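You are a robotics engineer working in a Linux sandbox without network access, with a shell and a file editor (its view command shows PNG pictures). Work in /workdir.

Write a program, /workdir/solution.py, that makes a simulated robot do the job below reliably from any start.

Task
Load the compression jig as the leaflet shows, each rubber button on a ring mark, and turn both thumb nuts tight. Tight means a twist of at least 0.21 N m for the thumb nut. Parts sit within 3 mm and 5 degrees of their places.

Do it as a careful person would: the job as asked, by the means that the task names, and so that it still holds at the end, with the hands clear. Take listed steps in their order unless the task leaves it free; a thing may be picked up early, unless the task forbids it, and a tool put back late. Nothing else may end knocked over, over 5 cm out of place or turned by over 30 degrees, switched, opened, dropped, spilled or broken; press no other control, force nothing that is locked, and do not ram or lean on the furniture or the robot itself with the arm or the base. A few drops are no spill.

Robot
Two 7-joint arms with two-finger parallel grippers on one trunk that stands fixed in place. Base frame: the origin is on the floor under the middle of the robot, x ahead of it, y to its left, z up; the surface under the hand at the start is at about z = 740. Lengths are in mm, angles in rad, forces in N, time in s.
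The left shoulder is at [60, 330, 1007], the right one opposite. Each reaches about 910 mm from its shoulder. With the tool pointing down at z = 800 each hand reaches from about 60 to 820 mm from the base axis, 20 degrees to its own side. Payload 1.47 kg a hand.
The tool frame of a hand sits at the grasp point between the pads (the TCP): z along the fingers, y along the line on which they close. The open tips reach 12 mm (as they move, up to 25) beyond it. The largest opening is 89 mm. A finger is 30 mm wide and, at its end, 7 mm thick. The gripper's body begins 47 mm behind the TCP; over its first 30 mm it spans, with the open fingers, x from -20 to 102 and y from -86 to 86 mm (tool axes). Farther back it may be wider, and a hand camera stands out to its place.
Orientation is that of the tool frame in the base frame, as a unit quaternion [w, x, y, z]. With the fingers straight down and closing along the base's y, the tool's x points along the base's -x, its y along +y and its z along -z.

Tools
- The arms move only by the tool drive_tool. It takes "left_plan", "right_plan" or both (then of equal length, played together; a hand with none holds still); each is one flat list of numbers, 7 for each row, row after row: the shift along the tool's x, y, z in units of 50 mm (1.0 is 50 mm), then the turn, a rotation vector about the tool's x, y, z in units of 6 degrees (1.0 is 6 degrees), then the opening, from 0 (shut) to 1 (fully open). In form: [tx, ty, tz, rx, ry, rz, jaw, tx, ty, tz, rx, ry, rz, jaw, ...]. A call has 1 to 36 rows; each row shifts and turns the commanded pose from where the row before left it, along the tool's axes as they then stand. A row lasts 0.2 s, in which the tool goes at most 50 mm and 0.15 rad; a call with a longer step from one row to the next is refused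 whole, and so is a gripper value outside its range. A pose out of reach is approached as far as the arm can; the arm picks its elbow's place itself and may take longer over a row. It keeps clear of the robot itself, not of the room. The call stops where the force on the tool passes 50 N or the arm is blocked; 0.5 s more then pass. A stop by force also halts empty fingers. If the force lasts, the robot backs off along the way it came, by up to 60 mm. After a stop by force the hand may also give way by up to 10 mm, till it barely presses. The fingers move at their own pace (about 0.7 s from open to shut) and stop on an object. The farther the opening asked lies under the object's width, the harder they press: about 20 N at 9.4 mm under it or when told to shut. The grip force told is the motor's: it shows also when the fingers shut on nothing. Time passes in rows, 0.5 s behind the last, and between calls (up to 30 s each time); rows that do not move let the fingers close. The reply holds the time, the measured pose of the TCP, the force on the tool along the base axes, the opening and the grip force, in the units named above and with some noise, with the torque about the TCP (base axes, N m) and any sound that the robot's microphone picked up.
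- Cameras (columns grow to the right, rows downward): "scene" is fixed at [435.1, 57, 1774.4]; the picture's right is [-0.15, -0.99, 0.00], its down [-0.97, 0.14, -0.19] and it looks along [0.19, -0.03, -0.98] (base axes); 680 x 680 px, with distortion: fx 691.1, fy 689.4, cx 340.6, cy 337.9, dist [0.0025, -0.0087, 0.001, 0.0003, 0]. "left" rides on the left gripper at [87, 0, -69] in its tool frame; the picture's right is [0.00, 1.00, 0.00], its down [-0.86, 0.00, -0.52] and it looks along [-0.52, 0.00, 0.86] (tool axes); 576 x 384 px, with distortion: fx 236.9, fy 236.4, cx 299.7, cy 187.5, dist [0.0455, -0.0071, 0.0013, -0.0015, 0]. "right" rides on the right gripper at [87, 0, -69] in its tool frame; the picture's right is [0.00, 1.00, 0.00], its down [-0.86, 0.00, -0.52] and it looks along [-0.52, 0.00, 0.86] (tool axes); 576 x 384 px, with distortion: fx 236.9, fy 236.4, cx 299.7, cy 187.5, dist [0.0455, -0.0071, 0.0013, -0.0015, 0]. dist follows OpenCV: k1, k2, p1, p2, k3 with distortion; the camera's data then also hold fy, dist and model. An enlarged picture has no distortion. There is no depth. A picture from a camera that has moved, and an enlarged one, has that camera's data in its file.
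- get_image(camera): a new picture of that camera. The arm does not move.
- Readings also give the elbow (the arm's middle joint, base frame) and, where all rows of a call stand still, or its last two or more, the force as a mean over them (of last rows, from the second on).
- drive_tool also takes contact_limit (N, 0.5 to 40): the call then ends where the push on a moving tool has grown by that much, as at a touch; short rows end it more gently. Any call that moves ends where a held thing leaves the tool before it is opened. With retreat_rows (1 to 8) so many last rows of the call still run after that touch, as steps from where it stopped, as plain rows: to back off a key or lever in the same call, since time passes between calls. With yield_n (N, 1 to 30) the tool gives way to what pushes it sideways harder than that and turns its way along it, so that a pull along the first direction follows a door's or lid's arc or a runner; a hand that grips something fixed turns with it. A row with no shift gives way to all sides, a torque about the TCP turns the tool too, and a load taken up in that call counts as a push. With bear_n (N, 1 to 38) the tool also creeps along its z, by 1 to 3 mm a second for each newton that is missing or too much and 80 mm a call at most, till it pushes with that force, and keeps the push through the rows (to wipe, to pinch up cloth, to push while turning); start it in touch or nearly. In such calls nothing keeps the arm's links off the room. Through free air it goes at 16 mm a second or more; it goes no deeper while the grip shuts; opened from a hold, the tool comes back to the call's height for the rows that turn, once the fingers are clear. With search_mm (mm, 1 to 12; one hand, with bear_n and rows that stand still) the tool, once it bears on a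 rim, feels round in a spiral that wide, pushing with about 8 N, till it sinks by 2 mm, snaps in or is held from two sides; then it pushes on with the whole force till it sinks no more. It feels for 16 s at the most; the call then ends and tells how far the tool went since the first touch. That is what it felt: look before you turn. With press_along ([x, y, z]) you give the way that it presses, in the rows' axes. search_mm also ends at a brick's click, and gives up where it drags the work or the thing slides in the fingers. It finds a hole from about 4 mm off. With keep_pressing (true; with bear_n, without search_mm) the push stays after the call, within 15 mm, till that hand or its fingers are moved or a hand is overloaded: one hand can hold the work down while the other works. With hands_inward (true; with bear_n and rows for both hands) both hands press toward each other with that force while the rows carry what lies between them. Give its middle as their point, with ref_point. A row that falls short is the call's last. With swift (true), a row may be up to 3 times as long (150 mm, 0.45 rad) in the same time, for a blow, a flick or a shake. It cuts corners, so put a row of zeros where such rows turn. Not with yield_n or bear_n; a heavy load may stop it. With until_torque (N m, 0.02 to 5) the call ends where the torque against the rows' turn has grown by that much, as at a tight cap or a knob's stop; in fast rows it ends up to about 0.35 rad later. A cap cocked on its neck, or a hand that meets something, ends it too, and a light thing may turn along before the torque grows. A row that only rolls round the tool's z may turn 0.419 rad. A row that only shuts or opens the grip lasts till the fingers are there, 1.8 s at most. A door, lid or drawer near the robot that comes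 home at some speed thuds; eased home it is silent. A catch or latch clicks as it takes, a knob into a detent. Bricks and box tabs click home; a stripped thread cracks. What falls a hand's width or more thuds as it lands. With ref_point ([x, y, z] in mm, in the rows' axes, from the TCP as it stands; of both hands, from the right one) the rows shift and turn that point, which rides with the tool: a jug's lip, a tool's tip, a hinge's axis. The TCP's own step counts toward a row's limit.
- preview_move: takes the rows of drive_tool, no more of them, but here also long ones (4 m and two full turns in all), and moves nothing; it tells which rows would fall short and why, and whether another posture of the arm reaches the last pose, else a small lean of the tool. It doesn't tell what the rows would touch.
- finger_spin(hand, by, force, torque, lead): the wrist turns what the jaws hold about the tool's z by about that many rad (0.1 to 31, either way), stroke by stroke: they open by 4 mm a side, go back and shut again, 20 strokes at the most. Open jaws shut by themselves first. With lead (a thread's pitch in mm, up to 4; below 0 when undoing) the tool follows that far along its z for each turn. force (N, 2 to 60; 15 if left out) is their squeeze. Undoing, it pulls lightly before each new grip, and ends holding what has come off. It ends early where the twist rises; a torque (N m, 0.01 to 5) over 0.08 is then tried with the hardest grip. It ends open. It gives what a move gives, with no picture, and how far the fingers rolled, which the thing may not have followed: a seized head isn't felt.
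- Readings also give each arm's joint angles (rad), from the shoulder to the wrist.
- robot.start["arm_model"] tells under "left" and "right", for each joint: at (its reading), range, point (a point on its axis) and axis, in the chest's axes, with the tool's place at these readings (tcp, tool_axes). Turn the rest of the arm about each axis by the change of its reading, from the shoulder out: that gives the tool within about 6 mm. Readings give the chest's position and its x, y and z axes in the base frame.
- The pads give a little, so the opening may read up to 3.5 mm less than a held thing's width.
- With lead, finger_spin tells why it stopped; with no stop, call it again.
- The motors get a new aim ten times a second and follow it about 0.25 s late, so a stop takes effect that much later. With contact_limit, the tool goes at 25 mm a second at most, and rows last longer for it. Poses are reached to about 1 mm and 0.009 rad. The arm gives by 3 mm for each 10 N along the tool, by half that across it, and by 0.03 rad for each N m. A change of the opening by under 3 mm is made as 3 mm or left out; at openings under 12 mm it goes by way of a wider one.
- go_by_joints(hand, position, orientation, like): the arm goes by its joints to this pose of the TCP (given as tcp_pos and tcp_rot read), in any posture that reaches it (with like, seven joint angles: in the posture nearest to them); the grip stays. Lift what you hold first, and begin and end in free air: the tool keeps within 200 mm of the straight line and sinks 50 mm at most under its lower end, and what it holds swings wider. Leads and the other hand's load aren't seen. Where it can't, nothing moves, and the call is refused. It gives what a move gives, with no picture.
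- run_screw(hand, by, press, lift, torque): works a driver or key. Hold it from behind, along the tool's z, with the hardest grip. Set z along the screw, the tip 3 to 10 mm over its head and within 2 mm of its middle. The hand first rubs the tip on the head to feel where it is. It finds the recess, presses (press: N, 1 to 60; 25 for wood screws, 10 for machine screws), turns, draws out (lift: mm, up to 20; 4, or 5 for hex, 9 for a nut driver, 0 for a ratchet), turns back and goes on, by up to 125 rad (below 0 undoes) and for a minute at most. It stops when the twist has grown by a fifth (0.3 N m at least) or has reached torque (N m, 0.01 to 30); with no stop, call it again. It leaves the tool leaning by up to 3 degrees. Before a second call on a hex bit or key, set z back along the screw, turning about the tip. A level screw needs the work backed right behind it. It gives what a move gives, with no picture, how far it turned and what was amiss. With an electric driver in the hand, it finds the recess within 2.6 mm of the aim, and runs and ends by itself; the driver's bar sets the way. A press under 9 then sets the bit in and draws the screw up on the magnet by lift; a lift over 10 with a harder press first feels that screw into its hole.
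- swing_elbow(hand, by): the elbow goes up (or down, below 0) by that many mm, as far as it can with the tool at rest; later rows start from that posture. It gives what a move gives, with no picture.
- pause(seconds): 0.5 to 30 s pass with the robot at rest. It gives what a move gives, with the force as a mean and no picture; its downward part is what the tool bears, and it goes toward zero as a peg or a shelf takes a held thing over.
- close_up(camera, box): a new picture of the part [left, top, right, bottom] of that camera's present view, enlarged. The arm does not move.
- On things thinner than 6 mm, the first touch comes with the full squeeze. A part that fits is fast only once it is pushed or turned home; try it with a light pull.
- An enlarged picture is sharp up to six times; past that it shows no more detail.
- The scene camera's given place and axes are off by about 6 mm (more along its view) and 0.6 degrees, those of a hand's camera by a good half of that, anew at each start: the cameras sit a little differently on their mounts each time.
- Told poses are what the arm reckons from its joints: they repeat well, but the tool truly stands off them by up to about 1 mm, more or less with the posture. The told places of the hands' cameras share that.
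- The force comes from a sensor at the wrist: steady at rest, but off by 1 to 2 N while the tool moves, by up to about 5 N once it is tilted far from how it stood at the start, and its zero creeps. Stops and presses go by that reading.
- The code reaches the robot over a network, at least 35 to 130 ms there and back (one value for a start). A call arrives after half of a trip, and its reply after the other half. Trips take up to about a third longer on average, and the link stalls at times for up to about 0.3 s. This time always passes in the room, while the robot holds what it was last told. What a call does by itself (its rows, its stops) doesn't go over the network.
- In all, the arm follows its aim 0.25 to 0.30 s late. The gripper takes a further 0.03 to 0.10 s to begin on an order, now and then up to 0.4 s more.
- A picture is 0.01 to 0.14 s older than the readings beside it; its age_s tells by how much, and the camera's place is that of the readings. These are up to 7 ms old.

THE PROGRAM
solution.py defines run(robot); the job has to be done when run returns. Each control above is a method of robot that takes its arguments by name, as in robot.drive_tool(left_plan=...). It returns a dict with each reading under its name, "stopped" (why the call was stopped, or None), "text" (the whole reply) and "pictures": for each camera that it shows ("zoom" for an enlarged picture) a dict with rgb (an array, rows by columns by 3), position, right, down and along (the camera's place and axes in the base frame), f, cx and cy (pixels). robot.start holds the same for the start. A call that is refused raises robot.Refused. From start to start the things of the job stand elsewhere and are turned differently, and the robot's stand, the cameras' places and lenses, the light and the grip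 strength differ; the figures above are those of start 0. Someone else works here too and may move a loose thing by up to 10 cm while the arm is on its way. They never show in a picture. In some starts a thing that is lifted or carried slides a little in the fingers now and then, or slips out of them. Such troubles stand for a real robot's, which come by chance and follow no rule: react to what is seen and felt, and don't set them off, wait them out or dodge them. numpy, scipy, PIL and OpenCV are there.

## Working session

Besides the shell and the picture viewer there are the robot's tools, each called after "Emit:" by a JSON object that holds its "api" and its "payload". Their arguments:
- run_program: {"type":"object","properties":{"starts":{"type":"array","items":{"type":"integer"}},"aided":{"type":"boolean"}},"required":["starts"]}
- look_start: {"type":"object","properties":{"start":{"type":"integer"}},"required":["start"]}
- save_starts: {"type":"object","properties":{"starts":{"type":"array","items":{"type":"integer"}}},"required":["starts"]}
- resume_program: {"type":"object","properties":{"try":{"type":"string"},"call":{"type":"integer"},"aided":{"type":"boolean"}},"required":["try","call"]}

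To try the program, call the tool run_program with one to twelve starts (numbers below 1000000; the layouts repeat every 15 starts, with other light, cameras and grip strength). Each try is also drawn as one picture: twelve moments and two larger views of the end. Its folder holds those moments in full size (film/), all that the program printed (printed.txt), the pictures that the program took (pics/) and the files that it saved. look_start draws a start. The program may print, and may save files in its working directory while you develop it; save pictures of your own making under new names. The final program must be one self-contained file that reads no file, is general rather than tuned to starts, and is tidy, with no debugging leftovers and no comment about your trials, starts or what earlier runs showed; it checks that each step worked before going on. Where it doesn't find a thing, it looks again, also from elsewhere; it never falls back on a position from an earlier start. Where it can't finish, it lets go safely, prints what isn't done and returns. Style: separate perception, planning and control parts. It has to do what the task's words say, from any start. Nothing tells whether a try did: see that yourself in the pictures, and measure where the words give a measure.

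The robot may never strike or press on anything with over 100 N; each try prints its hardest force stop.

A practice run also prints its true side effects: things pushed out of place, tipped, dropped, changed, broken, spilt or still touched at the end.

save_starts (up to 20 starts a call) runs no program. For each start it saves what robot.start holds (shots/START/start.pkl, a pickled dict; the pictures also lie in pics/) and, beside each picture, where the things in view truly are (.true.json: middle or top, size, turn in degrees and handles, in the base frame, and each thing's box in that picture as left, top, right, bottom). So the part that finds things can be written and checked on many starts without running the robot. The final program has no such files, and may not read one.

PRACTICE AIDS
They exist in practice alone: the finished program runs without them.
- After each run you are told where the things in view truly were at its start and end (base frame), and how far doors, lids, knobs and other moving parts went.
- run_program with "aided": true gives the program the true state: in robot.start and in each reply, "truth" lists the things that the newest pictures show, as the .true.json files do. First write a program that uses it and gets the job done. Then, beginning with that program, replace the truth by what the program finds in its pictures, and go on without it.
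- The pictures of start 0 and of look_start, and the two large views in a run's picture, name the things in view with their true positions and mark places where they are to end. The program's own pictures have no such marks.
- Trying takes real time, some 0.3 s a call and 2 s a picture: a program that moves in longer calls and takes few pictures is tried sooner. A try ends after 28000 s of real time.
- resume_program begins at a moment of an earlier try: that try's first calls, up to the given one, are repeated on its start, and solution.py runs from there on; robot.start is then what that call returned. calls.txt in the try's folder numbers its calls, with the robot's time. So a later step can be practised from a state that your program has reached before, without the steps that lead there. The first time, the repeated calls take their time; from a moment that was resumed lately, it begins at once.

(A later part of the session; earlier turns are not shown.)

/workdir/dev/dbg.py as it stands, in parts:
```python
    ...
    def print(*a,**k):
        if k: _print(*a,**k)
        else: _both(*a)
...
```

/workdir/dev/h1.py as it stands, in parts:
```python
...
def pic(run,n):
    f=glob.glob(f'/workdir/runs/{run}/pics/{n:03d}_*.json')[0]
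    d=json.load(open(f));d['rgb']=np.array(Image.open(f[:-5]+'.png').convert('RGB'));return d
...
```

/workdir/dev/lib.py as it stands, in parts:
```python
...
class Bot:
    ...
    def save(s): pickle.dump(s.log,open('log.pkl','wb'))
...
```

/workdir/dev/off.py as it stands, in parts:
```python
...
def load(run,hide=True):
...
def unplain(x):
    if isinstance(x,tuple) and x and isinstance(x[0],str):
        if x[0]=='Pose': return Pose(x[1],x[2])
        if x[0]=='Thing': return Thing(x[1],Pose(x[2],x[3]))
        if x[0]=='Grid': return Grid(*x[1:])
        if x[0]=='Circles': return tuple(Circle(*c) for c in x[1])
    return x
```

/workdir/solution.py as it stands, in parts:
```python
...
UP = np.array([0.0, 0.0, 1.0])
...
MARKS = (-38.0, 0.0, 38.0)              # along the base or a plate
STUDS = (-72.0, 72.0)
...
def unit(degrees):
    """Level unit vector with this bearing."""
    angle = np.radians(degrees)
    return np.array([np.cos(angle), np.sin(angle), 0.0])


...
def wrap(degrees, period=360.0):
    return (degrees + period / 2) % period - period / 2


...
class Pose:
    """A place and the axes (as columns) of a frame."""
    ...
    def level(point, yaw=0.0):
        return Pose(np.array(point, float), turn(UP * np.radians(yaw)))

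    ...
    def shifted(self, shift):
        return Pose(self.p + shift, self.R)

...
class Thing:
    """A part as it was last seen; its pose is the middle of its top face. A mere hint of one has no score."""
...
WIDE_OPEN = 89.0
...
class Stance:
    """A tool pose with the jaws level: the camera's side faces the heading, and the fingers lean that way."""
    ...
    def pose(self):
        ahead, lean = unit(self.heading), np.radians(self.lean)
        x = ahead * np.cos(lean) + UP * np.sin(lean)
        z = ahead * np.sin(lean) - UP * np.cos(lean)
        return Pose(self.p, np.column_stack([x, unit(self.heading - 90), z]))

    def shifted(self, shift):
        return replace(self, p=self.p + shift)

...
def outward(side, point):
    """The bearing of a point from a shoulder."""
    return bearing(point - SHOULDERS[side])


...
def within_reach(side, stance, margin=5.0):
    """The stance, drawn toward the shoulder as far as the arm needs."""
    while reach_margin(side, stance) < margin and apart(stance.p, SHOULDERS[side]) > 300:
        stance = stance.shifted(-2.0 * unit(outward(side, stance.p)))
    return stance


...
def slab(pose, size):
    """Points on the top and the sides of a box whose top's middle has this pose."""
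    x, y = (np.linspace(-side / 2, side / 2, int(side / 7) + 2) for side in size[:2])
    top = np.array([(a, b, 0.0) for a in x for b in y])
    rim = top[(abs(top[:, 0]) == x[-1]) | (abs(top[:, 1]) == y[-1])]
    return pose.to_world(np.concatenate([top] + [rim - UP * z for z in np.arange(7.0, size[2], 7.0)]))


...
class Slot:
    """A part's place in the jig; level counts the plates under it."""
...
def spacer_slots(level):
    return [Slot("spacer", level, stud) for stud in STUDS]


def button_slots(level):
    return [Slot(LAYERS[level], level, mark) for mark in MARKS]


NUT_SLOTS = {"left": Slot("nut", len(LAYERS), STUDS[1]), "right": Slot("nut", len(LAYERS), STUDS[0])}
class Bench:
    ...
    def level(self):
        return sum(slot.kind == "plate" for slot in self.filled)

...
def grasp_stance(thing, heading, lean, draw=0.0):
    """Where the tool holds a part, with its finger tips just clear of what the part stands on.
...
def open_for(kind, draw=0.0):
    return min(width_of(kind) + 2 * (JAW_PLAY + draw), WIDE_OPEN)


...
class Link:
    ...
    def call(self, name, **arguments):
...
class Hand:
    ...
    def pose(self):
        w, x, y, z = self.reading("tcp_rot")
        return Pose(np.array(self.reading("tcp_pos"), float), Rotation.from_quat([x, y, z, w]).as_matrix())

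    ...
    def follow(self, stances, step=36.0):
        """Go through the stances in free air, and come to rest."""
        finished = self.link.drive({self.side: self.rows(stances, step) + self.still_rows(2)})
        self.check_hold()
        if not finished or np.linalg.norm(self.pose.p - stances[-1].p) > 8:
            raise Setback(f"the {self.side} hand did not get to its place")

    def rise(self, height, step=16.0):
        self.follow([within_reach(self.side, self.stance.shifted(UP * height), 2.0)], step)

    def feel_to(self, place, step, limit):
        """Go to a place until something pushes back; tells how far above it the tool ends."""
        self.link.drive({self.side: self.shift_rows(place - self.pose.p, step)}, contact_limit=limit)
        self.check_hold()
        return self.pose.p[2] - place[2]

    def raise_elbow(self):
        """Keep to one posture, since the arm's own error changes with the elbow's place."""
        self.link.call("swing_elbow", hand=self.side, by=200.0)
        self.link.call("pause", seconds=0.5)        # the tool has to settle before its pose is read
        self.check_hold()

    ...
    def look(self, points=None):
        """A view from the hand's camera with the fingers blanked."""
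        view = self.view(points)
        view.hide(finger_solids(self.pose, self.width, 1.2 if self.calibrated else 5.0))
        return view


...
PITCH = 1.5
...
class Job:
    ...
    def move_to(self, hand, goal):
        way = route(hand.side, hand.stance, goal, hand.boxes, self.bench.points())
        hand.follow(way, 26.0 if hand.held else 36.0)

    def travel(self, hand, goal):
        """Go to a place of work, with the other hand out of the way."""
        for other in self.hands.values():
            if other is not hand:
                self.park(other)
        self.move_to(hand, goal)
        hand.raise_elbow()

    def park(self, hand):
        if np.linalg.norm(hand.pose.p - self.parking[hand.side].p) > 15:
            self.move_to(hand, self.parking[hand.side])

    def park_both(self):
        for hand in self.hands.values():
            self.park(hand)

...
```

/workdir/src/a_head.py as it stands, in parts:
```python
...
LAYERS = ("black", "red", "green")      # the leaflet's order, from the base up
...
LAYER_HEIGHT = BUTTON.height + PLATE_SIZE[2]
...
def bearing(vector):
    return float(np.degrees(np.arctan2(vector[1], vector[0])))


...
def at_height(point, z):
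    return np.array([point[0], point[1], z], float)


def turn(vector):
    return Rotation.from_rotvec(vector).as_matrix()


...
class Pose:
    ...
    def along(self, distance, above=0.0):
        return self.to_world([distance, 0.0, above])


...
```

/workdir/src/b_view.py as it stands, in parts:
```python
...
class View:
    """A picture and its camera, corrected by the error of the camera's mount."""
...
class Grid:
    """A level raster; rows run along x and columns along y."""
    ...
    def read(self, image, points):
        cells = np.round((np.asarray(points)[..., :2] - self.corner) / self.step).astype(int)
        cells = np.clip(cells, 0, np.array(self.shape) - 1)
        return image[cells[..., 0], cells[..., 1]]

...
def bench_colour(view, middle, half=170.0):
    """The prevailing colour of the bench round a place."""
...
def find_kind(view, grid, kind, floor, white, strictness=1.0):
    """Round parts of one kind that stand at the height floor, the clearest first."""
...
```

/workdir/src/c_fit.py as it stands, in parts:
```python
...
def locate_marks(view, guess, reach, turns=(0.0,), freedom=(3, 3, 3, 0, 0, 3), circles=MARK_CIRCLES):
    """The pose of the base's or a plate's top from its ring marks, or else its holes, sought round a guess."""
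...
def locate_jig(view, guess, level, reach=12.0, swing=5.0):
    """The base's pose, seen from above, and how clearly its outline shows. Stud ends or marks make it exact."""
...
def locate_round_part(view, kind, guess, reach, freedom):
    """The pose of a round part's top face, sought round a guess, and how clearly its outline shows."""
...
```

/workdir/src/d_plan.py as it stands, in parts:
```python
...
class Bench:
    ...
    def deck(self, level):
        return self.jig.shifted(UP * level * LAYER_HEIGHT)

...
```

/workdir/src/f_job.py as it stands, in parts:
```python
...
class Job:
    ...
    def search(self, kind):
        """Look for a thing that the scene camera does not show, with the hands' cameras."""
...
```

```bash
cd /workdir; cat > dev/probe2.py <<'E'

def run(robot):
    class R:
        def __init__(s,r):
            s.r=r;P={k:r.get_image(camera=k)['pictures'][k] for k in('left','right','scene')}
            s.start=dict(r.pause(seconds=0.5));s.start['pictures']=P
        def __getattr__(s,k): return getattr(s.r,k)
    job=Job(R(robot));b=job.bench
    T=lambda c:robot.get_image(camera=c).get('truth') or []
    t=T('scene');jig=[x for x in t if 'jig base' in x['name']][0];c=np.array(jig['centre'][:2])
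    b.jig=Pose.level([*c,756.],jig['yaw']%180)
    for k in range(3): b.filled|=set(spacer_slots(k)+button_slots(k)+[Slot('plate',k)])
    b.filled|=set(NUT_SLOTS.values());b.gaps={s:0. for s in NUT_SLOTS.values()}
    h=job.hands['left'];h.opening=WIDE_OPEN
    job.move_to(h,Stance(np.array([c[0]-180,c[1]+60,900]),-15.,0.))
    h.follow([Stance(np.array([c[0]-160,c[1]+45,850]),-15.,80.)])
    h.look(slab(b.jig.shifted(UP*60),(200,60,60)))
    t=T('left');u=unit(jig['yaw'])[:2]
    off=lambda x,ks:round(float(min(np.linalg.norm(np.array(x['centre'][:2])-c-k*u) for k in ks)),1)
    g=lambda n:[x for x in t if n in x['name']]
    print('buttons',[(round((x['centre'][2]-762)/20),off(x,MARKS)) for x in g('button')])
    print('spacers',[off(x,STUDS) for x in g('spacer')],'plates',[off(x,[0]) for x in g('steel')],'most tilt',max(x['tilt'] for n in('button','spacer','steel') for x in g(n)))
    h.follow([Stance(np.array([c[0]-180,c[1]+60,900]),-15.,0.)]);job.park_both()
    nuts=lambda:sorted((x for x in T('scene') if 'nut' in x['name']),key=lambda x:x['centre'][1])
    before=nuts();out=[]
    for x,side in zip(before,('right','left')):
        h=job.hands[side];h.opening=open_for('nut')+6
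        nut=Thing('nut',Pose(np.array(x['centre'])+UP*8.5));s=grasp_stance(nut,outward(side,nut.p),0.0)
        job.travel(h,within_reach(side,s.shifted(UP*26)));h.follow([s.shifted(UP*17),s],6.0)
        r=job.link.call('finger_spin',hand=side,by=1.5,lead=PITCH,torque=0.23);h.opening=h.width
        out.append((r['fingers rolled'],'torque' in (r['stopped'] or '')));h.rise(22.)
    job.park_both()
    print('at 0.23 N m',out,'nuts turned by',[round(wrap(y['yaw']-x['yaw'])) for x,y in zip(before,nuts())])
E
cat src/*.py dev/probe2.py > solution.py; python -m py_compile solution.py
```

```text
(no output)
```

Emit:
{"api": "resume_program", "payload": {"try": "053_start8013", "call": 703, "aided": true}}

```text
start 8013: the program ran to its end; ended at 1588 s after 13 calls; force stops 0; side effects: none; picture: runs/054_start8013/film.png
truly, at the start (base frame, mm): jig base middle [758.0, -15.0, 785.0], turned -90.0 degrees; rubber button middle [534.0, -107.0, 746.0], turned -76.0 degrees; rubber button middle [675.0, -242.0, 746.0], turned -65.0 degrees; rubber button middle [878.0, -248.0, 746.0], turned -86.0 degrees; spacer ring middle [678.0, 82.0, 745.0], turned -101.0 degrees; spacer ring middle [681.0, 16.0, 745.0], turned -86.0 degrees; steel plate middle [583.0, 249.0, 758.0], turned -99.0 degrees; rubber button middle [543.0, -233.0, 746.0], turned -92.0 degrees; rubber button middle [692.0, -326.0, 746.0], turned -88.0 degrees; rubber button middle [834.0, -196.0, 746.0], turned -76.0 degrees; spacer ring middle [589.0, 59.0, 745.0], turned -113.0 degrees; spacer ring middle [636.0, 14.0, 745.0], turned -112.0 degrees; steel plate middle [662.0, 237.0, 758.0], turned -99.0 degrees; rubber button middle [624.0, -340.0, 746.0], turned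 -110.0 degrees; rubber button middle [732.0, -146.0, 746.0], turned -94.0 degrees; rubber button middle [774.0, -257.0, 746.0], turned -95.0 degrees
truly, at the end (base frame, mm): jig base middle [721.0, -1.0, 785.0], turned -90.0 degrees; rubber button middle [720.0, -38.0, 762.0], turned -116.0 degrees; rubber button middle [721.0, 37.0, 762.0], turned 5.0 degrees; rubber button middle [721.0, -2.0, 762.0], turned -6.0 degrees; spacer ring middle [721.0, 71.0, 761.0], turned 87.0 degrees; spacer ring middle [720.0, -73.0, 761.0], turned -94.0 degrees; steel plate middle [720.0, -2.0, 812.0], turned -90.0 degrees; rubber button middle [720.0, 35.0, 782.0], turned -20.0 degrees; rubber button middle [720.0, -3.0, 782.0], turned -18.0 degrees; rubber button middle [720.0, -40.0, 782.0], turned -2.0 degrees; spacer ring middle [720.0, 71.0, 781.0], turned -102.0 degrees; spacer ring middle [720.0, 71.0, 801.0], turned -21.0 degrees; steel plate middle [720.0, -1.0, 792.0], turned 90.0 degrees; rubber button middle [720.0, 36.0, 802.0], turned -29.0 degrees; rubber button middle [719.0, -2.0, 802.0], turned -20.0 degrees; rubber button middle [718.0, -40.0, 802.0], turned -35.0 degrees
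buttons [(0, 1.4), (0, 0.0), (0, 1.0), (1, 2.2), (1, 2.2), (1, 1.4), (2, 1.4), (2, 2.2), (2, 3.2)]
spacers [0.0, 1.0, 1.0, 1.0] plates [1.4, 1.0] most tilt 180
at 0.23 N m [] nuts turned by []
```

```bash
cd /workdir; cat dev/ver7.py; echo; cat dev/h1.py; echo; cat dev/endb.py | head -30; ls runs/054_start8013/pics; ls runs/053_start8013/pics | wc -l
```

```text
import sys,glob,re,numpy as np
num=lambda s:[float(x) for x in re.findall(r'-?\d+\.?\d*',s)]
allo=[]
for d in sorted(glob.glob(sys.argv[1])):
    L=open(d+'/log.txt').read().split('\n')
    jig=None;last={};cur=[]
    for l in L:
        if '= locate_jig' in l: jig=num(l)[:4];cur=[]
        m=re.match(r'    = locate_round_part (black|red|green) ',l)
        if m and jig:
            p=np.array(num(l)[:2])-jig[:2];u=np.array([np.cos(np.radians(jig[3])),np.sin(np.radians(jig[3]))])
            cur.append(min(np.linalg.norm(p-k*38*u) for k in(-1,0,1)));last[m.group(1)]=list(cur)
    sp=[l for l in L if ' finge ' in l][-2:]
    f=lambda l:l.split()[2]+':'+('torque' if 'rose to the torque' in l else 'NO')+'/'+re.search(r"rolled': '([-\d.]+)",l).group(1)
    allo+=sum(last.values(),[])
    print(d[5:],' | '.join(' '.join('%.1f'%x for x in v) for v in last.values()),'  ',*map(f,sp))
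print(np.percentile(allo,[50,90,99,100]))

exec(open('/workdir/dev/off.py').read())
def pic(run,n):
    f=glob.glob(f'/workdir/runs/{run}/pics/{n:03d}_*.json')[0]
    d=json.load(open(f));d['rgb']=np.array(Image.open(f[:-5]+'.png').convert('RGB'));return d
def scene(run,n): return Mosaic([pic(run,n),pic(run,n+1)],np.zeros(6))

import pickle,sys,glob,numpy as np
for d in sorted(glob.glob(sys.argv[1])):
    try: T=pickle.load(open(d+'/truth.pkl','rb'))
    except Exception: continue
    res=[]
    for n,name,t in T:
        if name!='finger_spin': continue
        jig=[x for x in t if 'jig base' in x['name']]
        if not jig: continue
        c=np.array(jig[0]['centre']);a=np.radians(jig[0]['yaw']);u=np.array([np.cos(a),np.sin(a)])
        pl={round((x['centre'][2]-772)/20.3):x for x in t if 'steel plate' in x['name']}
        e=[]
        for x in t:
            if 'button' in x['name']:
                p=np.array(x['centre'][:2])-c[:2]
                e.append(min(np.linalg.norm(p-k*38*u) for k in(-1,0,1)))
        if e: res.append('%.1f(%d)'%(max(e),len(e)))
    if res: print(d[5:],' '.join(res))
768_left.json
768_left.png
769_right.json
769_right.png
770_scene.json
770_scene.png
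772_scene.json
772_scene.png
775_zoom.json
775_zoom.png
776_left.json
776_left.png
779_scene.json
779_scene.png
780_scene.json
780_scene.png
244
```

```bash
cd /workdir; cat dev/off.py | head -50; python - <<'E'
import json,glob
for f in sorted(glob.glob('/workdir/runs/053_start8013/pics/*_zoom.json'))[-48:-20]:
    d=json.load(open(f));print(f[-13:-10],[round(x) for x in d['position']],round(d['f']),end=' | ')
E
```

```text
import pickle,glob,json,sys,time
from PIL import Image
exec(compile(''.join(open(f).read() for f in sorted(glob.glob('/workdir/src/*.py'))),'sol','exec'))
np.set_printoptions(precision=2,suppress=True,linewidth=200)
def load(run,hide=True):
    out={}
    for l in pickle.load(open(f'/workdir/runs/{run}/log.pkl','rb')):
        v=View.__new__(View);v.rgb=l['rgb'].astype(np.float32);h,w=v.rgb.shape[:2]
        if 'hid' in l: v.rgb[np.unpackbits(l['hid']).reshape(h,w)>0]=np.nan
        v.told=Pose(*l['told']);v.focal=l['focal'];v.centre=l['centre'];v.dist=l['dist'];v.mount=l['mount'];v.stand_at(v.told)
        v.tool=Pose(*l['tool']);v.width=l['width'];v.side=l['side'];v.mount=l['mount'];v.white=l.get('white');v.args=l['args'];out[l['n']]=v
        if 'hid' not in l and hide: v.hide(finger_solids(v.tool,v.width,1.2))
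    return out
def img(v):
    im=v.rgb.copy();im[np.isnan(im[...,0])]=(60,0,90);return im.astype(np.uint8)
def draw(im,v,pts,col=(255,0,0)):
    for u in v.project(pts): cv2.circle(im,(int(u[0]*16),int(u[1]*16)),8,col,-1,cv2.LINE_AA,4)
def sheet(ims,cols=3,name='a',w=500):
    ims=[cv2.resize(i,(w,int(w*i.shape[0]/i.shape[1])),interpolation=cv2.INTER_AREA) for i in ims]
    h=max(i.shape[0] for i in ims);ims=[np.pad(i,((0,h-i.shape[0]),(0,0),(0,0))) for i in ims]
    while len(ims)%cols: ims.append(ims[0]*0)
    Image.fromarray(np.vstack([np.hstack(ims[k:k+cols]) for k in range(0,len(ims),cols)])).save(f'/workdir/pics/{name}.png')
def label(im,t): cv2.putText(im,str(t),(4,20),0,.6,(255,255,0),2);return im

def unplain(x):
    if isinstance(x,tuple) and x and isinstance(x[0],str):
        if x[0]=='Pose': return Pose(x[1],x[2])
        if x[0]=='Thing': return Thing(x[1],Pose(x[2],x[3]))
        if x[0]=='Grid': return Grid(*x[1:])
        if x[0]=='Circles': return tuple(Circle(*c) for c in x[1])
    return x
373 [732, 1, 977] 442 | 387 [673, -50, 960] 1008 | 398 [732, 1, 976] 440 | 412 [777, -51, 945] 756 | 425 [707, -47, 903] 816 | 439 [687, -47, 962] 628 | 456 [734, 0, 976] 437 | 459 [344, -183, 1745] 1153 | 460 [344, -183, 1745] 1203 | 461 [344, -183, 1745] 4659 | 469 [562, -127, 963] 635 | 481 [731, -1, 973] 428 | 484 [344, -183, 1745] 1153 | 485 [344, -183, 1745] 1203 | 497 [779, 50, 947] 786 | 518 [734, 2, 956] 316 | 520 [745, 27, 926] 368 | 537 [731, 1, 975] 435 | 540 [344, -183, 1745] 1153 | 541 [344, -183, 1745] 1203 | 556 [730, -1, 976] 433 | 558 [344, -183, 1745] 1153 | 559 [344, -183, 1745] 1203 | 572 [732, 31, 963] 427 | 574 [742, 59, 932] 556 | 590 [722, 47, 972] 577 | 592 [729, 84, 942] 927 | 602 [732, -3, 977] 439 | 
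```

View /workdir/runs/054_start8013/pics/775_zoom.png

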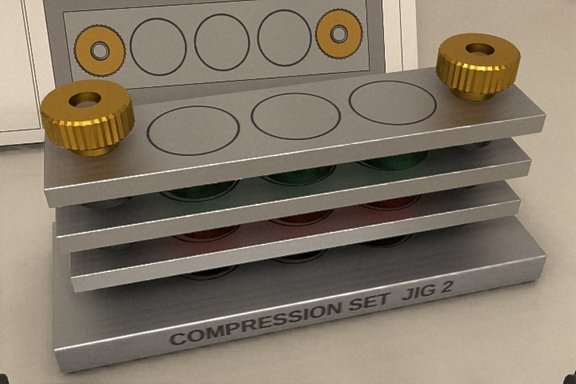

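```bash
cd /workdir; cat > dev/ver8.py <<'E'
exec(open('/workdir/dev/h1.py').read())
from multiprocessing import Pool
def one(d):
    run=d[5:];res={}
    for f in sorted(glob.glob(d+'/pics/*_zoom.json')):
        j=json.load(open(f))
        if not(965<j['position'][2]<985 and 400<j['f']<470 and abs(j['position'][1])<25): continue
        n=int(f.split('/')[-1][:-10]);v=View(pic(run,n));g=Pose.level([720,-1,756.],90);white=bench_colour(v,g.p)
        for level,kind in enumerate(LAYERS):
            z=756+level*LAYER_HEIGHT
            bs=[b for b in find_kind(v,Grid(g.p,(30,60),0.7),kind,z,white,0.9)]
            if len(bs)!=3: continue
            jig,_=locate_jig(v,g,level);deck=jig.shifted(UP*level*LAYER_HEIGHT)
            seen,share=locate_marks(v,deck,3,(0,),(3,3,0,0,0,1));o=[]
            for b in bs:
                p=locate_round_part(v,kind,b.pose,2,(2,2,0,0,0,0))[0].p;k=int(round((p-jig.p)@jig.R[:,0]/38))
                o.append((k,*(p-deck.along(38*k))[:2],*(p-seen.along(38*k))[:2],n))
            res[level]=sorted(o)
    return run,np.array(sum((res[k] for k in sorted(res)),[]))
with Pool(4) as P: R=P.map(one,sorted(glob.glob(sys.argv[1])))
for run,a in R: print(run[-4:],'studs',np.hypot(a[:,1],a[:,2]).round(1),'rings',np.hypot(a[:,3],a[:,4]).round(1),a[:,1:3].mean(0),a[:,3:5].mean(0))
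print(R[0][1][6:])
a=np.concatenate([a for _,a in R])
for k in(-1,0,1): print(k,a[a[:,0]==k][:,1:5].mean(0),a[a[:,0]==k][:,1:5].std(0))
print(np.percentile(np.hypot(a[:,1],a[:,2]),[50,90,99,100]),np.percentile(np.hypot(a[:,3],a[:,4]),[50,90,99,100]))
E
python dev/ver8.py 'runs/053*'; python - <<'E'
import json
t=json.load(open('/workdir/runs/054_start8013/pics/776_left.json'));print(list(t))
E
ls runs/054_start8013 runs/054_start8013/film
```

```text
8013 studs [1.1 1.4 1.2 1.1 1.8 1.9 1.4 0.6 1.1] rings [1.3 1.2 0.9 0.5 1.  1.  1.2 0.6 1. ] [ 0.02 -0.89] [-0.16 -0.57]
8014 studs [1.6 0.9 1.5 2.5 0.2 2.7 2.4 0.4 1.7] rings [1.1 1.7 2.4 1.9 0.7 3.2 1.7 0.8 2.3] [ 0.24 -0.03] [-0.27 -0.62]
8015 studs [3.6 5.2 3.9 2.2 0.1 0.7 7.5 4.7 4.2] rings [0.9 3.1 0.9 1.  1.1 1.6 6.4 3.8 3.1] [ 0.35 -3.41] [ 0.61 -1.64]
8016 studs [0.9 0.5 0.4 2.5 1.3 1.6 1.  0.3 1.9] rings [0.5 0.7 0.8 1.3 0.9 0.6 1.2 0.8 1.5] [ 0.42 -0.42] [-0.2  -0.32]
8017 studs [1.5 1.3 1.  2.  1.2 1.2 1.4 1.4 0.7] rings [1.4 1.5 0.9 1.2 0.9 0.7 0.5 0.8 0.1] [ 0.08 -0.14] [ 0.08 -0.14]
8018 studs [1.5 0.5 0.5 0.9 0.2 1.2 1.2 0.9 1.7] rings [1.4 0.4 0.3 0.9 0.1 1.  1.7 0.4 0.8] [ 0.35 -0.03] [ 0.06 -0.22]
8019 studs [1.  1.3 1.8 0.7 1.2 1.7 0.8 0.5 1.5] rings [1.1 1.5 1.6 0.8 1.1 1.4 1.2 0.7 1.1] [ 0.16 -0.39] [ 0.11 -0.09]
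8020 studs [1.4 0.7 2.  1.6 0.9 0.5 1.7 1.1 1.6] rings [1.8 1.  2.1 2.  1.2 0.3 2.1 1.3 1.6] [-0.73 -0.61] [-0.73 -0.97]
8021 studs [0.9 0.2 0.9 1.8 0.6 0.7 1.6 0.1 1.6] rings [1.3 0.4 0.6 2.2 1.  0.3 1.  0.5 2. ] [-0.36 -0.32] [-0.13 -0.38]
8022 studs [3.4 2.6 1.9 2.2 0.7 3.2 1.9 0.7 3.6] rings [4.2 2.1 1.2 1.1 0.6 4.3 0.8 1.  4.6] [ 0.96 -0.13] [ 0.53 -0.57]
8023 studs [0.9 1.  0.7 1.  0.6 0.8 1.  1.5 1.4] rings [0.9 0.8 0.6 1.4 1.  0.4 1.  0.8 1.4] [-0.15 -0.64] [ 0.   -0.55]
8024 studs [0.1 0.5 2.7 1.5 0.7 0.3 1.6 0.1 0.6] rings [0.6 0.7 2.9 1.9 1.  0.4 2.  0.6 0.4] [-0.62 -0.19] [-0.43 -0.28]
[[ -1.    -1.21  -0.73  -1.03  -0.67 602.  ]
 [  0.    -0.4   -0.49  -0.41  -0.42 602.  ]
 [  1.     0.51  -1.02   0.3   -0.96 602.  ]]
-1 [ 0.24 -0.46  0.17 -0.39] [0.75 1.89 0.67 1.64]
0 [-0.08 -0.61 -0.18 -0.54] [0.82 1.12 0.82 0.77]
1 [ 0.02 -0.73 -0.12 -0.66] [0.87 1.46 0.83 1.42]
[1.22 2.61 5.16 7.48] [1.03 2.22 4.59 6.37]
['position', 'right', 'down', 'along', 'f', 'cx', 'cy', 'fy', 'dist', 'model', 'age_s']
runs/054_start8013:
calls.txt
film
film.png
pics
printed.txt
solution.py

runs/054_start8013/film:
00_0s.png
01_50s.png
02_99s.png
03_170s.png
04_272s.png
05_427s.png
06_657s.png
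07_822s.png
08_1017s.png
09_1325s.png
10_1573s.png
11_1588s.png
```

```bash
cd /workdir; cat > dev/t28.py <<'E'
exec(open('/workdir/dev/h1.py').read())
import re
from multiprocessing import Pool
num=lambda s:[float(x) for x in re.findall(r'-?\d+\.?\d*',s)]
def one(d):
    run=d[5:];V=load(run);L=open(d+'/log.txt').read().split('\n');fin={};rows=[]
    for n,v in V.items():
        bs=[a[1] for a in v.args if a[0]=='locate_round_part' and a[1][0] in LAYERS]
        js=[a[1] for a in v.args if a[0]=='locate_jig']
        if len(bs)==3 and js:
            level=js[0][1];jig,_=locate_jig(v,unplain(js[0][0]),level);deck=jig.shifted(UP*level*LAYER_HEIGHT)
            seen,share=locate_marks(v,deck,3,(0,),(3,3,0,0,0,1))
            for b in bs:
                p=locate_round_part(v,b[0],unplain(b[1]),2,(2,2,0,0,0,0))[0].p
                k=int(round((p-jig.p)@jig.R[:,0]/38));fin[b[0],k]=p-seen.along(38*k)
    out={}
    idx=[i for i,l in enumerate(L) if re.search('locate_held_part (black|red|green)',l)]
    for i,j in zip(idx,idx[1:]):
        if j-i>5 or 'locate_marks' not in L[j+1]: continue
        n=int(num(L[j-1])[0]);v=V[n];kind=L[j].split()[2]
        ah=at_height(v.tool.R[:,0],0);ah/=np.linalg.norm(ah);ac=np.cross(UP,ah);B=np.array([ah,ac,UP])
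        lean=np.degrees(np.arcsin(v.tool.R[2,0]))
        h1,h2=np.array(num(L[i])),np.array(num(L[j]));m=np.array(num(L[j+1]))
        k=j+2;P=[]
        while ' n1 ' not in L[k] or 'contact' in L[k]:
            P.append(num(re.search(r'\[[^]]*\]',L[k]).group(0)));k+=1
        tcp=np.array(P[-1]);op=np.array(num(re.search(r'\[[^]]*\]',L[k]).group(0)))
        F=np.array(num(re.search(r'F \[[^]]*\]',L[k-1]).group(0)))
        bel=h2[:3]+tcp-v.tool.p;s=int(round((bel[1]-m[1])/38))
        if (kind,s) not in fin: continue
        yaw=np.radians(90);tgt=m[:3]+[0,38*s,12.5]
        g=[a for a in v.args if a[0]=='locate_marks'][0][1][0];R=g[2]@turn(UP*np.radians(m[8]));tgt=m[:3]+R[:,0]*38*s+UP*12.5
        out[kind,s]=[v.side=='left',s,bearing(ah),lean,*(B@fin[kind,s])[:2],*(B@(bel-tgt)),*h1[3:5],*h2[3:5],*(B@(op-tcp))[:2],F[2],m[-1],(B@m[3:6] if 0 else m[3:6])[0],m[4]]
    return list(out.values())
with Pool(4) as P: R=P.map(one,sorted(sum([glob.glob(a) for a in sys.argv[1:]],[])))
A=np.array(sum(R,[]),float);np.save('/tmp/A.npy',A)
names='left slot heading lean ERRa ERRc bel_a bel_c bel_z h1x h1y h2x h2y op_a op_c Fz share m2x m2y'.split()
for k,n in enumerate(names): print('%8s mean %6.2f std %5.2f  corr a %5.2f c %5.2f'%(n,A[:,k].mean(),A[:,k].std(),np.corrcoef(A[:,k],A[:,4])[0,1],np.corrcoef(A[:,k],A[:,5])[0,1]))
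for r in R: r=np.array(r,float);print(r[:,4:6].mean(0),r[:,4:6].std(0),r[:,4].round(1))
E
python dev/t28.py 'runs/051*' 2>&1 | grep -v Warn
```

```text
    left mean   0.10 std  0.30  corr a  0.10 c  0.28
    slot mean   0.00 std  0.82  corr a  0.07 c -0.17
 heading mean  59.26 std 46.00  corr a -0.07 c -0.29
    lean mean  18.50 std  5.94  corr a  0.16 c  0.01
    ERRa mean  -0.32 std  0.46  corr a  1.00 c  0.13
    ERRc mean  -0.11 std  0.62  corr a  0.13 c  1.00
   bel_a mean  -0.01 std  0.44  corr a  0.66 c  0.08
   bel_c mean  -0.01 std  0.40  corr a  0.14 c  0.59
   bel_z mean   0.22 std  0.37  corr a -0.09 c  0.13
     h1x mean   0.04 std  0.19  corr a  0.16 c -0.12
     h1y mean   0.23 std  0.52  corr a -0.14 c -0.28
     h2x mean  -0.01 std  0.14  corr a -0.08 c -0.01
     h2y mean  -0.20 std  0.58  corr a -0.00 c -0.26
    op_a mean   0.03 std  0.28  corr a -0.10 c -0.14
    op_c mean   0.01 std  0.26  corr a -0.08 c  0.09
      Fz mean   0.10 std  0.61  corr a -0.07 c -0.05
   share mean   0.52 std  0.21  corr a -0.19 c  0.05
     m2x mean  -0.10 std  0.24  corr a  0.05 c  0.01
     m2y mean  -0.05 std  0.20  corr a  0.16 c  0.26
[0.03 0.26] [0.36 0.66] [ 0.6 -0.1  0.2  0.2 -0.4  0.1 -0.7  0.1  0.2]
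[-0.53 -0.48] [0.4  0.57] [-0.6 -1.2 -1.   0.1 -0.7 -0.6  0.1 -0.5 -0.5]
[-0.37  0.  ] [0.46 0.56] [-0.8 -0.9  0.1 -0.2 -0.6  0.   0.2 -1.1  0. ]
[-0.58 -0.26] [0.45 0.4 ] [ 0.  -0.9 -0.6  0.1 -1.5 -0.8 -0.4 -0.5 -0.6]
[-0.36 -0.03] [0.33 0.35] [-0.7 -0.1 -0.4  0.3 -0.9 -0.4 -0.  -0.6 -0.3]
[-0.31 -0.21] [0.22 0.69] [-0.2 -0.4 -0.1 -0.8 -0.1 -0.  -0.4 -0.4 -0.3]
[-0.42 -0.19] [0.46 0.67] [-0.4 -1.2 -0.2 -0.9 -0.6  0.4 -0.5  0.2 -0.5]
[-0.04 -0.  ] [0.55 0.64] [ 0.2 -0.4  0.4 -1.  -0.2 -0.2  0.  -0.2  1.1]
```

```bash
cd /workdir; cat > dev/t29.py <<'E'
exec(open('/workdir/dev/h1.py').read())
from multiprocessing import Pool
TR={7000:((720,0),[(720,-39),(718,0),(719,38),(719,-39),(720,-1),(719,38),(720,-38),(721,1),(720,39)]),
7001:((719,-5),[(720,-44),(720,-7),(719,32),(720,-44),(720,-7),(719,32),(721,-45),(720,-6),(720,32)]),
7002:((718,0),[(719,-37),(718,-1),(719,38),(719,-40),(719,-1),(719,37),(719,-39),(719,-2),(719,38)]),
7003:((719,-2),[(718,-41),(718,-3),(719,35),(719,-41),(719,-3),(719,36),(719,-42),(719,-3),(719,35)]),
7004:((719,-1),[(718,-38),(719,-1),(719,37),(719,-38),(719,-1),(719,38),(719,-39),(719,-1),(720,37)]),
7005:((720,-1),[(720,-39),(720,-1),(721,37),(718,-40),(718,-1),(720,37),(718,-40),(719,-2),(720,36)]),
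7006:((720,-1),[(720,-39),(720,-2),(720,37),(719,-40),(721,-1),(720,38),(719,-40),(719,-1),(719,37)]),
7007:((721,-1),[(721,-39),(720,-1),(723,37),(722,-41),(722,-2),(722,37),(720,-40),(720,-2),(721,38)])}
def one(s):
    V=load(f'051_start{s}');res={}
    for n,v in V.items():
        bs=[a[1] for a in v.args if a[0]=='locate_round_part' and a[1][0] in LAYERS]
        js=[a[1] for a in v.args if a[0]=='locate_jig']
        if len(bs)==3 and js:
            level=js[0][1];jig,_=locate_jig(v,unplain(js[0][0]),level);deck=jig.shifted(UP*level*LAYER_HEIGHT)
            seen,share=locate_marks(v,deck,3,(0,),(3,3,0,0,0,1));o=[]
            for b in bs:
                p=locate_round_part(v,b[0],unplain(b[1]),2,(2,2,0,0,0,0))[0].p
                k=int(round((p-jig.p)@jig.R[:,0]/38));o.append((k,*(p-deck.along(38*k))[:2],*(p-seen.along(38*k))[:2]))
            res[level]=sorted(o)
    a=np.array(sum((res[k] for k in range(3)),[]));j,b=TR[s];t=np.array(b,float)-j-np.c_[0*a[:,0],38*a[:,0]]
    return np.c_[a,t]
with Pool(4) as P: R=np.array(P.map(one,list(TR)))
for name,c in (('studs',1),('rings',3)):
    D=R[:,:,5:7]-R[:,:,c:c+2];print(name,'mean',D.mean((0,1)),'run means std',D.mean(1).std(0),'within run',(D-D.mean(1,keepdims=True)).std((0,1))*(9/8)**.5,'by level',D.reshape(8,3,3,2).mean((0,2)).ravel())
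D=R[:,:,5:7]-R[:,:,1:3]
print(D[...,0].round(1));print(D[...,1].round(1))
E
python dev/t29.py
```

```text
studs mean [-0.22 -0.16] run means std [0.41 0.23] within run [0.41 0.44] by level [-0.29 -0.16 -0.17 -0.11 -0.18 -0.2 ]
rings mean [-0.05 -0.2 ] run means std [0.47 0.37] within run [0.52 0.58] by level [-0.19 -0.07 -0.07 -0.16  0.11 -0.36]
[[-0.1 -0.5 -0.  -0.6 -0.7 -0.3 -0.   0.3 -0. ]
 [ 0.1 -0.1  0.2  0.2 -0.3 -0.4  0.7  0.1  0.5]
 [-0.5 -0.   0.3  0.8  0.7  0.2  0.8  1.   0.1]
 [-0.7 -0.  -0.4 -0.4  0.3  0.3 -0.5  0.2  0.3]
 [-1.  -0.1 -0.1 -0.  -0.1 -0.  -0.2 -0.3 -0.2]
 [-0.1 -0.7 -0.5 -1.  -0.9 -0.2 -1.1 -0.6 -0.4]
 [-0.8 -0.6 -0.9 -1.3 -0.5 -0.9 -1.6 -1.1 -1.6]
 [-0.7 -0.3  0.6  0.2  0.6  0.6 -0.8 -0.3  0.5]]
[[-0.5 -0.5 -0.5 -0.6  0.1  0.4 -0.1  0.2  0. ]
 [-0.5 -0.7 -0.3 -0.2 -0.1  0.3 -1.2  0.2  0.1]
 [-0.1 -0.2 -0.  -1.1  0.2 -0.4 -1.2 -1.  -0. ]
 [-1.  -0.5 -0.4 -1.4  0.   0.2 -1.2 -0.2 -0.1]
 [ 0.2  0.2  0.4 -0.2  0.   0.6 -0.1  0.4  0.3]
 [-0.3  0.6  0.3 -0.1  0.2  0.4 -0.1  0.1  0.1]
 [-0.5  0.3  0.3 -0.8  0.4  0.1 -0.6 -0.5  0.5]
 [-0.   0.1 -0.3 -0.6 -0.5  0.5 -0.4 -0.4  0.4]]
```

```bash
cd /workdir; sed -e "s/^        out\[kind,s\]=.*/        goal=tgt-h2[:3]+v.tool.p;out[kind,s]=[*(v.tool.p-goal),*(np.array(P[0])-goal),*(tcp-goal),*(op-goal),*fin[kind,s][:2]]/" -e '/^names=/,$d' dev/t28.py > /tmp/t30.py; cat >> /tmp/t30.py <<'E'
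print(A[:14].round(1));print(A.mean(0),'\n',A.std(0))
C=np.corrcoef(A.T);print('corr 1st/2nd',C[3,6],C[4,7],'2nd/open',C[6,9],C[7,10],'fin~2nd',C[6,12],C[7,13],'fin~open',C[9,12],C[10,13],'fin~1st',C[3,12],C[4,13])
E
python /tmp/t30.py 'runs/051*'
```

```text
[[-0.2  0.5 15.6  0.1  0.7  2.9 -0.3 -0.7  0.1 -0.3 -0.7  0.1  0.2 -0.6]
 [ 0.3  0.4 15.4  0.8 -0.4  3.6 -0.9  0.5  0.2 -0.9  0.5  0.1 -1.4  0.4]
 [ 0.3  0.3 15.8  0.8 -1.1  1.8 -0.4  0.6  1.3 -0.4  0.6  1.2 -0.9  0.4]
 [ 0.6 -0.1 15.8 -0.3  0.   2.8 -0.3  0.  -0.3 -0.2  0.  -0.4 -0.5  0.3]
 [ 0.4  0.  16.5 -0.7  1.   2.6  0.6 -0.4  0.5  0.5 -0.1 -0.1  0.9 -0.5]
 [-0.7  0.4 16.   0.9 -0.4  2.7 -0.3  1.1  0.5 -0.3  0.9  0.5 -0.4  0.2]
 [-0.4  0.1 16.4  0.9 -0.   3.5 -0.  -0.9 -0.4 -0.  -0.9 -0.5 -0.3 -0.7]
 [ 0.7 -0.3 16.  -0.7  0.2  2.7  0.6  0.2  0.2  0.6  0.2  0.3  0.4 -0. ]
 [-0.9 -0.3 16.   0.2 -0.   2.8 -0.4 -0.   0.3 -0.4 -0.   0.4 -0.3  0.2]
 [ 0.5  0.4 16.   0.4 -0.1  3.4  0.1 -0.  -0.2  0.1 -0.  -0.   0.5 -0.7]
 [-0.7  0.4 15.8  0.   0.3  3.8 -0.1 -0.6  0.3  0.  -0.7  0.2  0.8 -1.5]
 [ 1.6 -0.4 16.8  0.   0.   3.1  0.1 -0.1  0.1  0.1 -0.1  0.  -0.5 -0.9]
 [-0.3  0.2 16.   0.3 -0.1  3.1  0.2  0.   0.4 -0.   0.   0.4  0.6 -0.1]
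 [ 0.1 -0.2 15.8  0.1  0.   2.9  0.4 -0.2  0.1  0.4 -0.6 -0.2  1.1 -1.2]]
[ 0.08 -0.   15.92  0.11 -0.01  3.01  0.01 -0.04  0.22  0.04 -0.01  0.13  0.09 -0.3 ] 
 [0.62 0.38 0.37 0.44 0.41 0.45 0.39 0.45 0.37 0.39 0.43 0.43 0.57 0.53]
corr 1st/2nd -0.4137357797112413 -0.35125048178944585 2nd/open 0.7732362743085156 0.8087642687339682 fin~2nd 0.5658230628373296 0.6107567224579603 fin~open 0.6352087302064832 0.555510444377818 fin~1st -0.4764210557986966 -0.30936641662816294
```

```bash
cd /workdir; cat > dev/x9.py <<'E'

def run(robot):
    job=Job(robot);rng=np.random.default_rng(1);out=[]
    for side,goal in(('right',Stance(np.array([700.,-10,900]),60.,18.)),('left',Stance(np.array([700.,10,900]),-60.,18.))):
        h=job.hands[side];job.move_to(h,goal);h.raise_elbow()
        for mode in('down','random'):
            c=h.pose.p.copy();E=[]
            for k in range(16):
                s=np.array([0,0,-3.]) if mode=='down' else np.array([*rng.normal(0,.6,2),3. if k%2 else -3.])
                h.feel_to(h.pose.p+s,2.0,3.0);c+=s;E.append(h.pose.p-c)
            E=np.array(E);print(side,mode,'x',E[:,0].round(1).tolist(),'y',E[:,1].round(1).tolist())
            h.follow([goal])
        job.park(h)
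E
cat src/*.py dev/x9.py > solution.py
```

```text
(no output)
```

Emit:
{"api": "resume_program", "payload": {"try": "053_start8014", "call": 0}}

```text
refused: call: 1 to 572 in that try
```

Emit:
{"api": "resume_program", "payload": {"try": "053_start8014", "call": 1}}

```text
start 8014: the program crashed; ended at 5 s after 0 calls; force stops 0; side effects: none; picture: runs/055_start8014/film.png
truly, at the start (base frame, mm): jig base middle [758.0, -15.0, 785.0], turned -90.0 degrees; rubber button middle [592.0, -194.0, 746.0], turned -93.0 degrees; rubber button middle [666.0, -241.0, 746.0], turned -90.0 degrees; rubber button middle [794.0, -346.0, 746.0], turned -121.0 degrees; spacer ring middle [674.0, 47.0, 745.0], turned -84.0 degrees; spacer ring middle [592.0, 64.0, 745.0], turned -87.0 degrees; steel plate middle [600.0, 223.0, 758.0], turned -82.0 degrees; rubber button middle [641.0, -188.0, 746.0], turned -103.0 degrees; rubber button middle [563.0, -269.0, 746.0], turned -125.0 degrees; rubber button middle [769.0, -184.0, 746.0], turned -80.0 degrees; spacer ring middle [540.0, 13.0, 745.0], turned -80.0 degrees; spacer ring middle [635.0, -1.0, 745.0], turned -87.0 degrees; steel plate middle [679.0, 234.0, 758.0], turned -82.0 degrees; rubber button middle [717.0, -367.0, 746.0], turned -109.0 degrees; rubber button middle [700.0, -170.0, 746.0], turned -97.0 degrees; rubber button middle [769.0, -256.0, 746.0], turned -108.0 degrees
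truly, at the end (base frame, mm): jig base middle [758.0, -15.0, 785.0], turned -90.0 degrees; rubber button middle [592.0, -194.0, 746.0], turned -93.0 degrees; rubber button middle [666.0, -241.0, 746.0], turned -90.0 degrees; rubber button middle [794.0, -346.0, 746.0], turned -121.0 degrees; spacer ring middle [674.0, 47.0, 745.0], turned -84.0 degrees; spacer ring middle [592.0, 64.0, 745.0], turned -87.0 degrees; steel plate middle [600.0, 223.0, 758.0], turned -82.0 degrees; rubber button middle [641.0, -188.0, 746.0], turned -103.0 degrees; rubber button middle [563.0, -269.0, 746.0], turned -125.0 degrees; rubber button middle [769.0, -184.0, 746.0], turned -80.0 degrees; spacer ring middle [540.0, 13.0, 745.0], turned -80.0 degrees; spacer ring middle [635.0, -1.0, 745.0], turned -87.0 degrees; steel plate middle [679.0, 234.0, 758.0], turned -82.0 degrees; rubber button middle [717.0, -367.0, 746.0], turned -109.0 degrees; rubber button middle [700.0, -170.0, 746.0], turned -97.0 degrees; rubber button middle [769.0, -256.0, 746.0], turned -108.0 degrees
Traceback (most recent call last):
  File "solution.py", line 2429, in run
    job=Job(robot);rng=np.random.default_rng(1);out=[]
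  File "solution.py", line 1729, in __init__
    self.hands = {side: Hand(self.link, side) for side in SHOULDERS}
                        ~~~~^^^^^^^^^^^^^^^^^
  File "solution.py", line 1583, in __init__
    self.lens = self.pose.inverse() @ View(link.lenses[side]).told
                                           ~~~~~~~~~~~^^^^^^
KeyError: 'left'
```

```bash
cd /workdir; python - <<'E'
s=open('dev/x9.py').read()
s=s.replace("    job=Job(robot);","""    class R:
        def __init__(s,r):
            s.r=r;P={k:r.get_image(camera=k)['pictures'][k] for k in('left','right','scene')}
            s.start=dict(r.pause(seconds=0.5));s.start['pictures']=P
        def __getattr__(s,k): return getattr(s.r,k)
    job=Job(R(robot));job.bench.jig=Pose.level([758,-15,756.],90);job.park_both();""")
open('dev/x9.py','w').write(s)
E
cat src/*.py dev/x9.py > solution.py
```

```text
(no output)
```

Emit:
{"api": "resume_program", "payload": {"try": "053_start8014", "call": 1}}

```text
start 8014: the program ran to its end; ended at 109 s after 81 calls; force stops 0; side effects: none; picture: runs/056_start8014/film.png
truly, at the start (base frame, mm): jig base middle [758.0, -15.0, 785.0], turned -90.0 degrees; rubber button middle [592.0, -194.0, 746.0], turned -93.0 degrees; rubber button middle [666.0, -241.0, 746.0], turned -90.0 degrees; rubber button middle [794.0, -346.0, 746.0], turned -121.0 degrees; spacer ring middle [674.0, 47.0, 745.0], turned -84.0 degrees; spacer ring middle [592.0, 64.0, 745.0], turned -87.0 degrees; steel plate middle [600.0, 223.0, 758.0], turned -82.0 degrees; rubber button middle [641.0, -188.0, 746.0], turned -103.0 degrees; rubber button middle [563.0, -269.0, 746.0], turned -125.0 degrees; rubber button middle [769.0, -184.0, 746.0],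 turned -80.0 degrees; spacer ring middle [540.0, 13.0, 745.0], turned -80.0 degrees; spacer ring middle [635.0, -1.0, 745.0], turned -87.0 degrees; steel plate middle [679.0, 234.0, 758.0], turned -82.0 degrees; rubber button middle [717.0, -367.0, 746.0], turned -109.0 degrees; rubber button middle [700.0, -170.0, 746.0], turned -97.0 degrees; rubber button middle [769.0, -256.0, 746.0], turned -108.0 degrees
truly, at the end (base frame, mm): jig base middle [758.0, -15.0, 785.0], turned -90.0 degrees; rubber button middle [592.0, -194.0, 746.0], turned -93.0 degrees; rubber button middle [666.0, -241.0, 746.0], turned -90.0 degrees; rubber button middle [794.0, -346.0, 746.0], turned -121.0 degrees; spacer ring middle [674.0, 47.0, 745.0], turned -84.0 degrees; spacer ring middle [592.0, 64.0, 745.0], turned -87.0 degrees; steel plate middle [600.0, 223.0, 758.0], turned -82.0 degrees; rubber button middle [641.0, -188.0, 746.0], turned -103.0 degrees; rubber button middle [563.0, -269.0, 746.0], turned -125.0 degrees; rubber button middle [769.0, -184.0, 746.0], turned -80.0 degrees; spacer ring middle [540.0, 13.0, 745.0], turned -80.0 degrees; spacer ring middle [635.0, -1.0, 745.0], turned -87.0 degrees; steel plate middle [679.0, 234.0, 758.0], turned -82.0 degrees; rubber button middle [717.0, -367.0, 746.0], turned -109.0 degrees; rubber button middle [700.0, -170.0, 746.0], turned -97.0 degrees; rubber button middle [769.0, -256.0, 746.0], turned -108.0 degrees
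right down x [0.2, 0.2, 0.2, 0.0, 0.2, 0.2, 0.4, 0.1, 0.1, -0.1, 0.0, -0.3, 0.1, -0.3, 0.0, -0.2] y [0.1, 0.2, 0.2, 0.1, 0.0, -0.2, -0.3, -0.2, -0.4, -0.4, -0.6, -0.6, -0.6, -0.9, -0.8, -0.9]
right random x [-0.7, -0.6, -0.0, 0.1, -0.1, -0.3, -0.7, -0.6, -0.4, -0.3, -0.1, -0.2, 0.4, 0.2, 0.0, -0.1] y [0.7, 0.2, 0.0, 0.8, 0.4, 0.1, 0.1, 0.8, 0.9, 0.8, 0.8, 0.3, 0.1, 0.6, 0.3, -0.1]
left down x [-0.3, 0.0, -0.2, -0.2, -0.6, -0.2, -0.3, -0.1, -0.6, -1.0, -1.2, -1.2, -0.9, -0.7, -0.5, -1.2] y [0.1, 0.2, 0.1, 0.2, 0.2, 0.2, 0.4, 0.2, 0.3, 0.2, 0.1, 1.1, 1.1, 0.9, 0.8, 0.7]
left random x [0.1, 0.6, -0.6, 0.2, -0.3, -0.2, -0.3, 0.1, -0.2, -0.3, -0.4, 0.4, 0.2, 0.5, -0.3, 0.4] y [0.1, -0.0, -0.4, 0.1, -0.1, -0.3, 0.5, -0.3, -0.0, -0.6, -0.0, -0.4, -0.4, 0.1, -0.3, -1.0]
```

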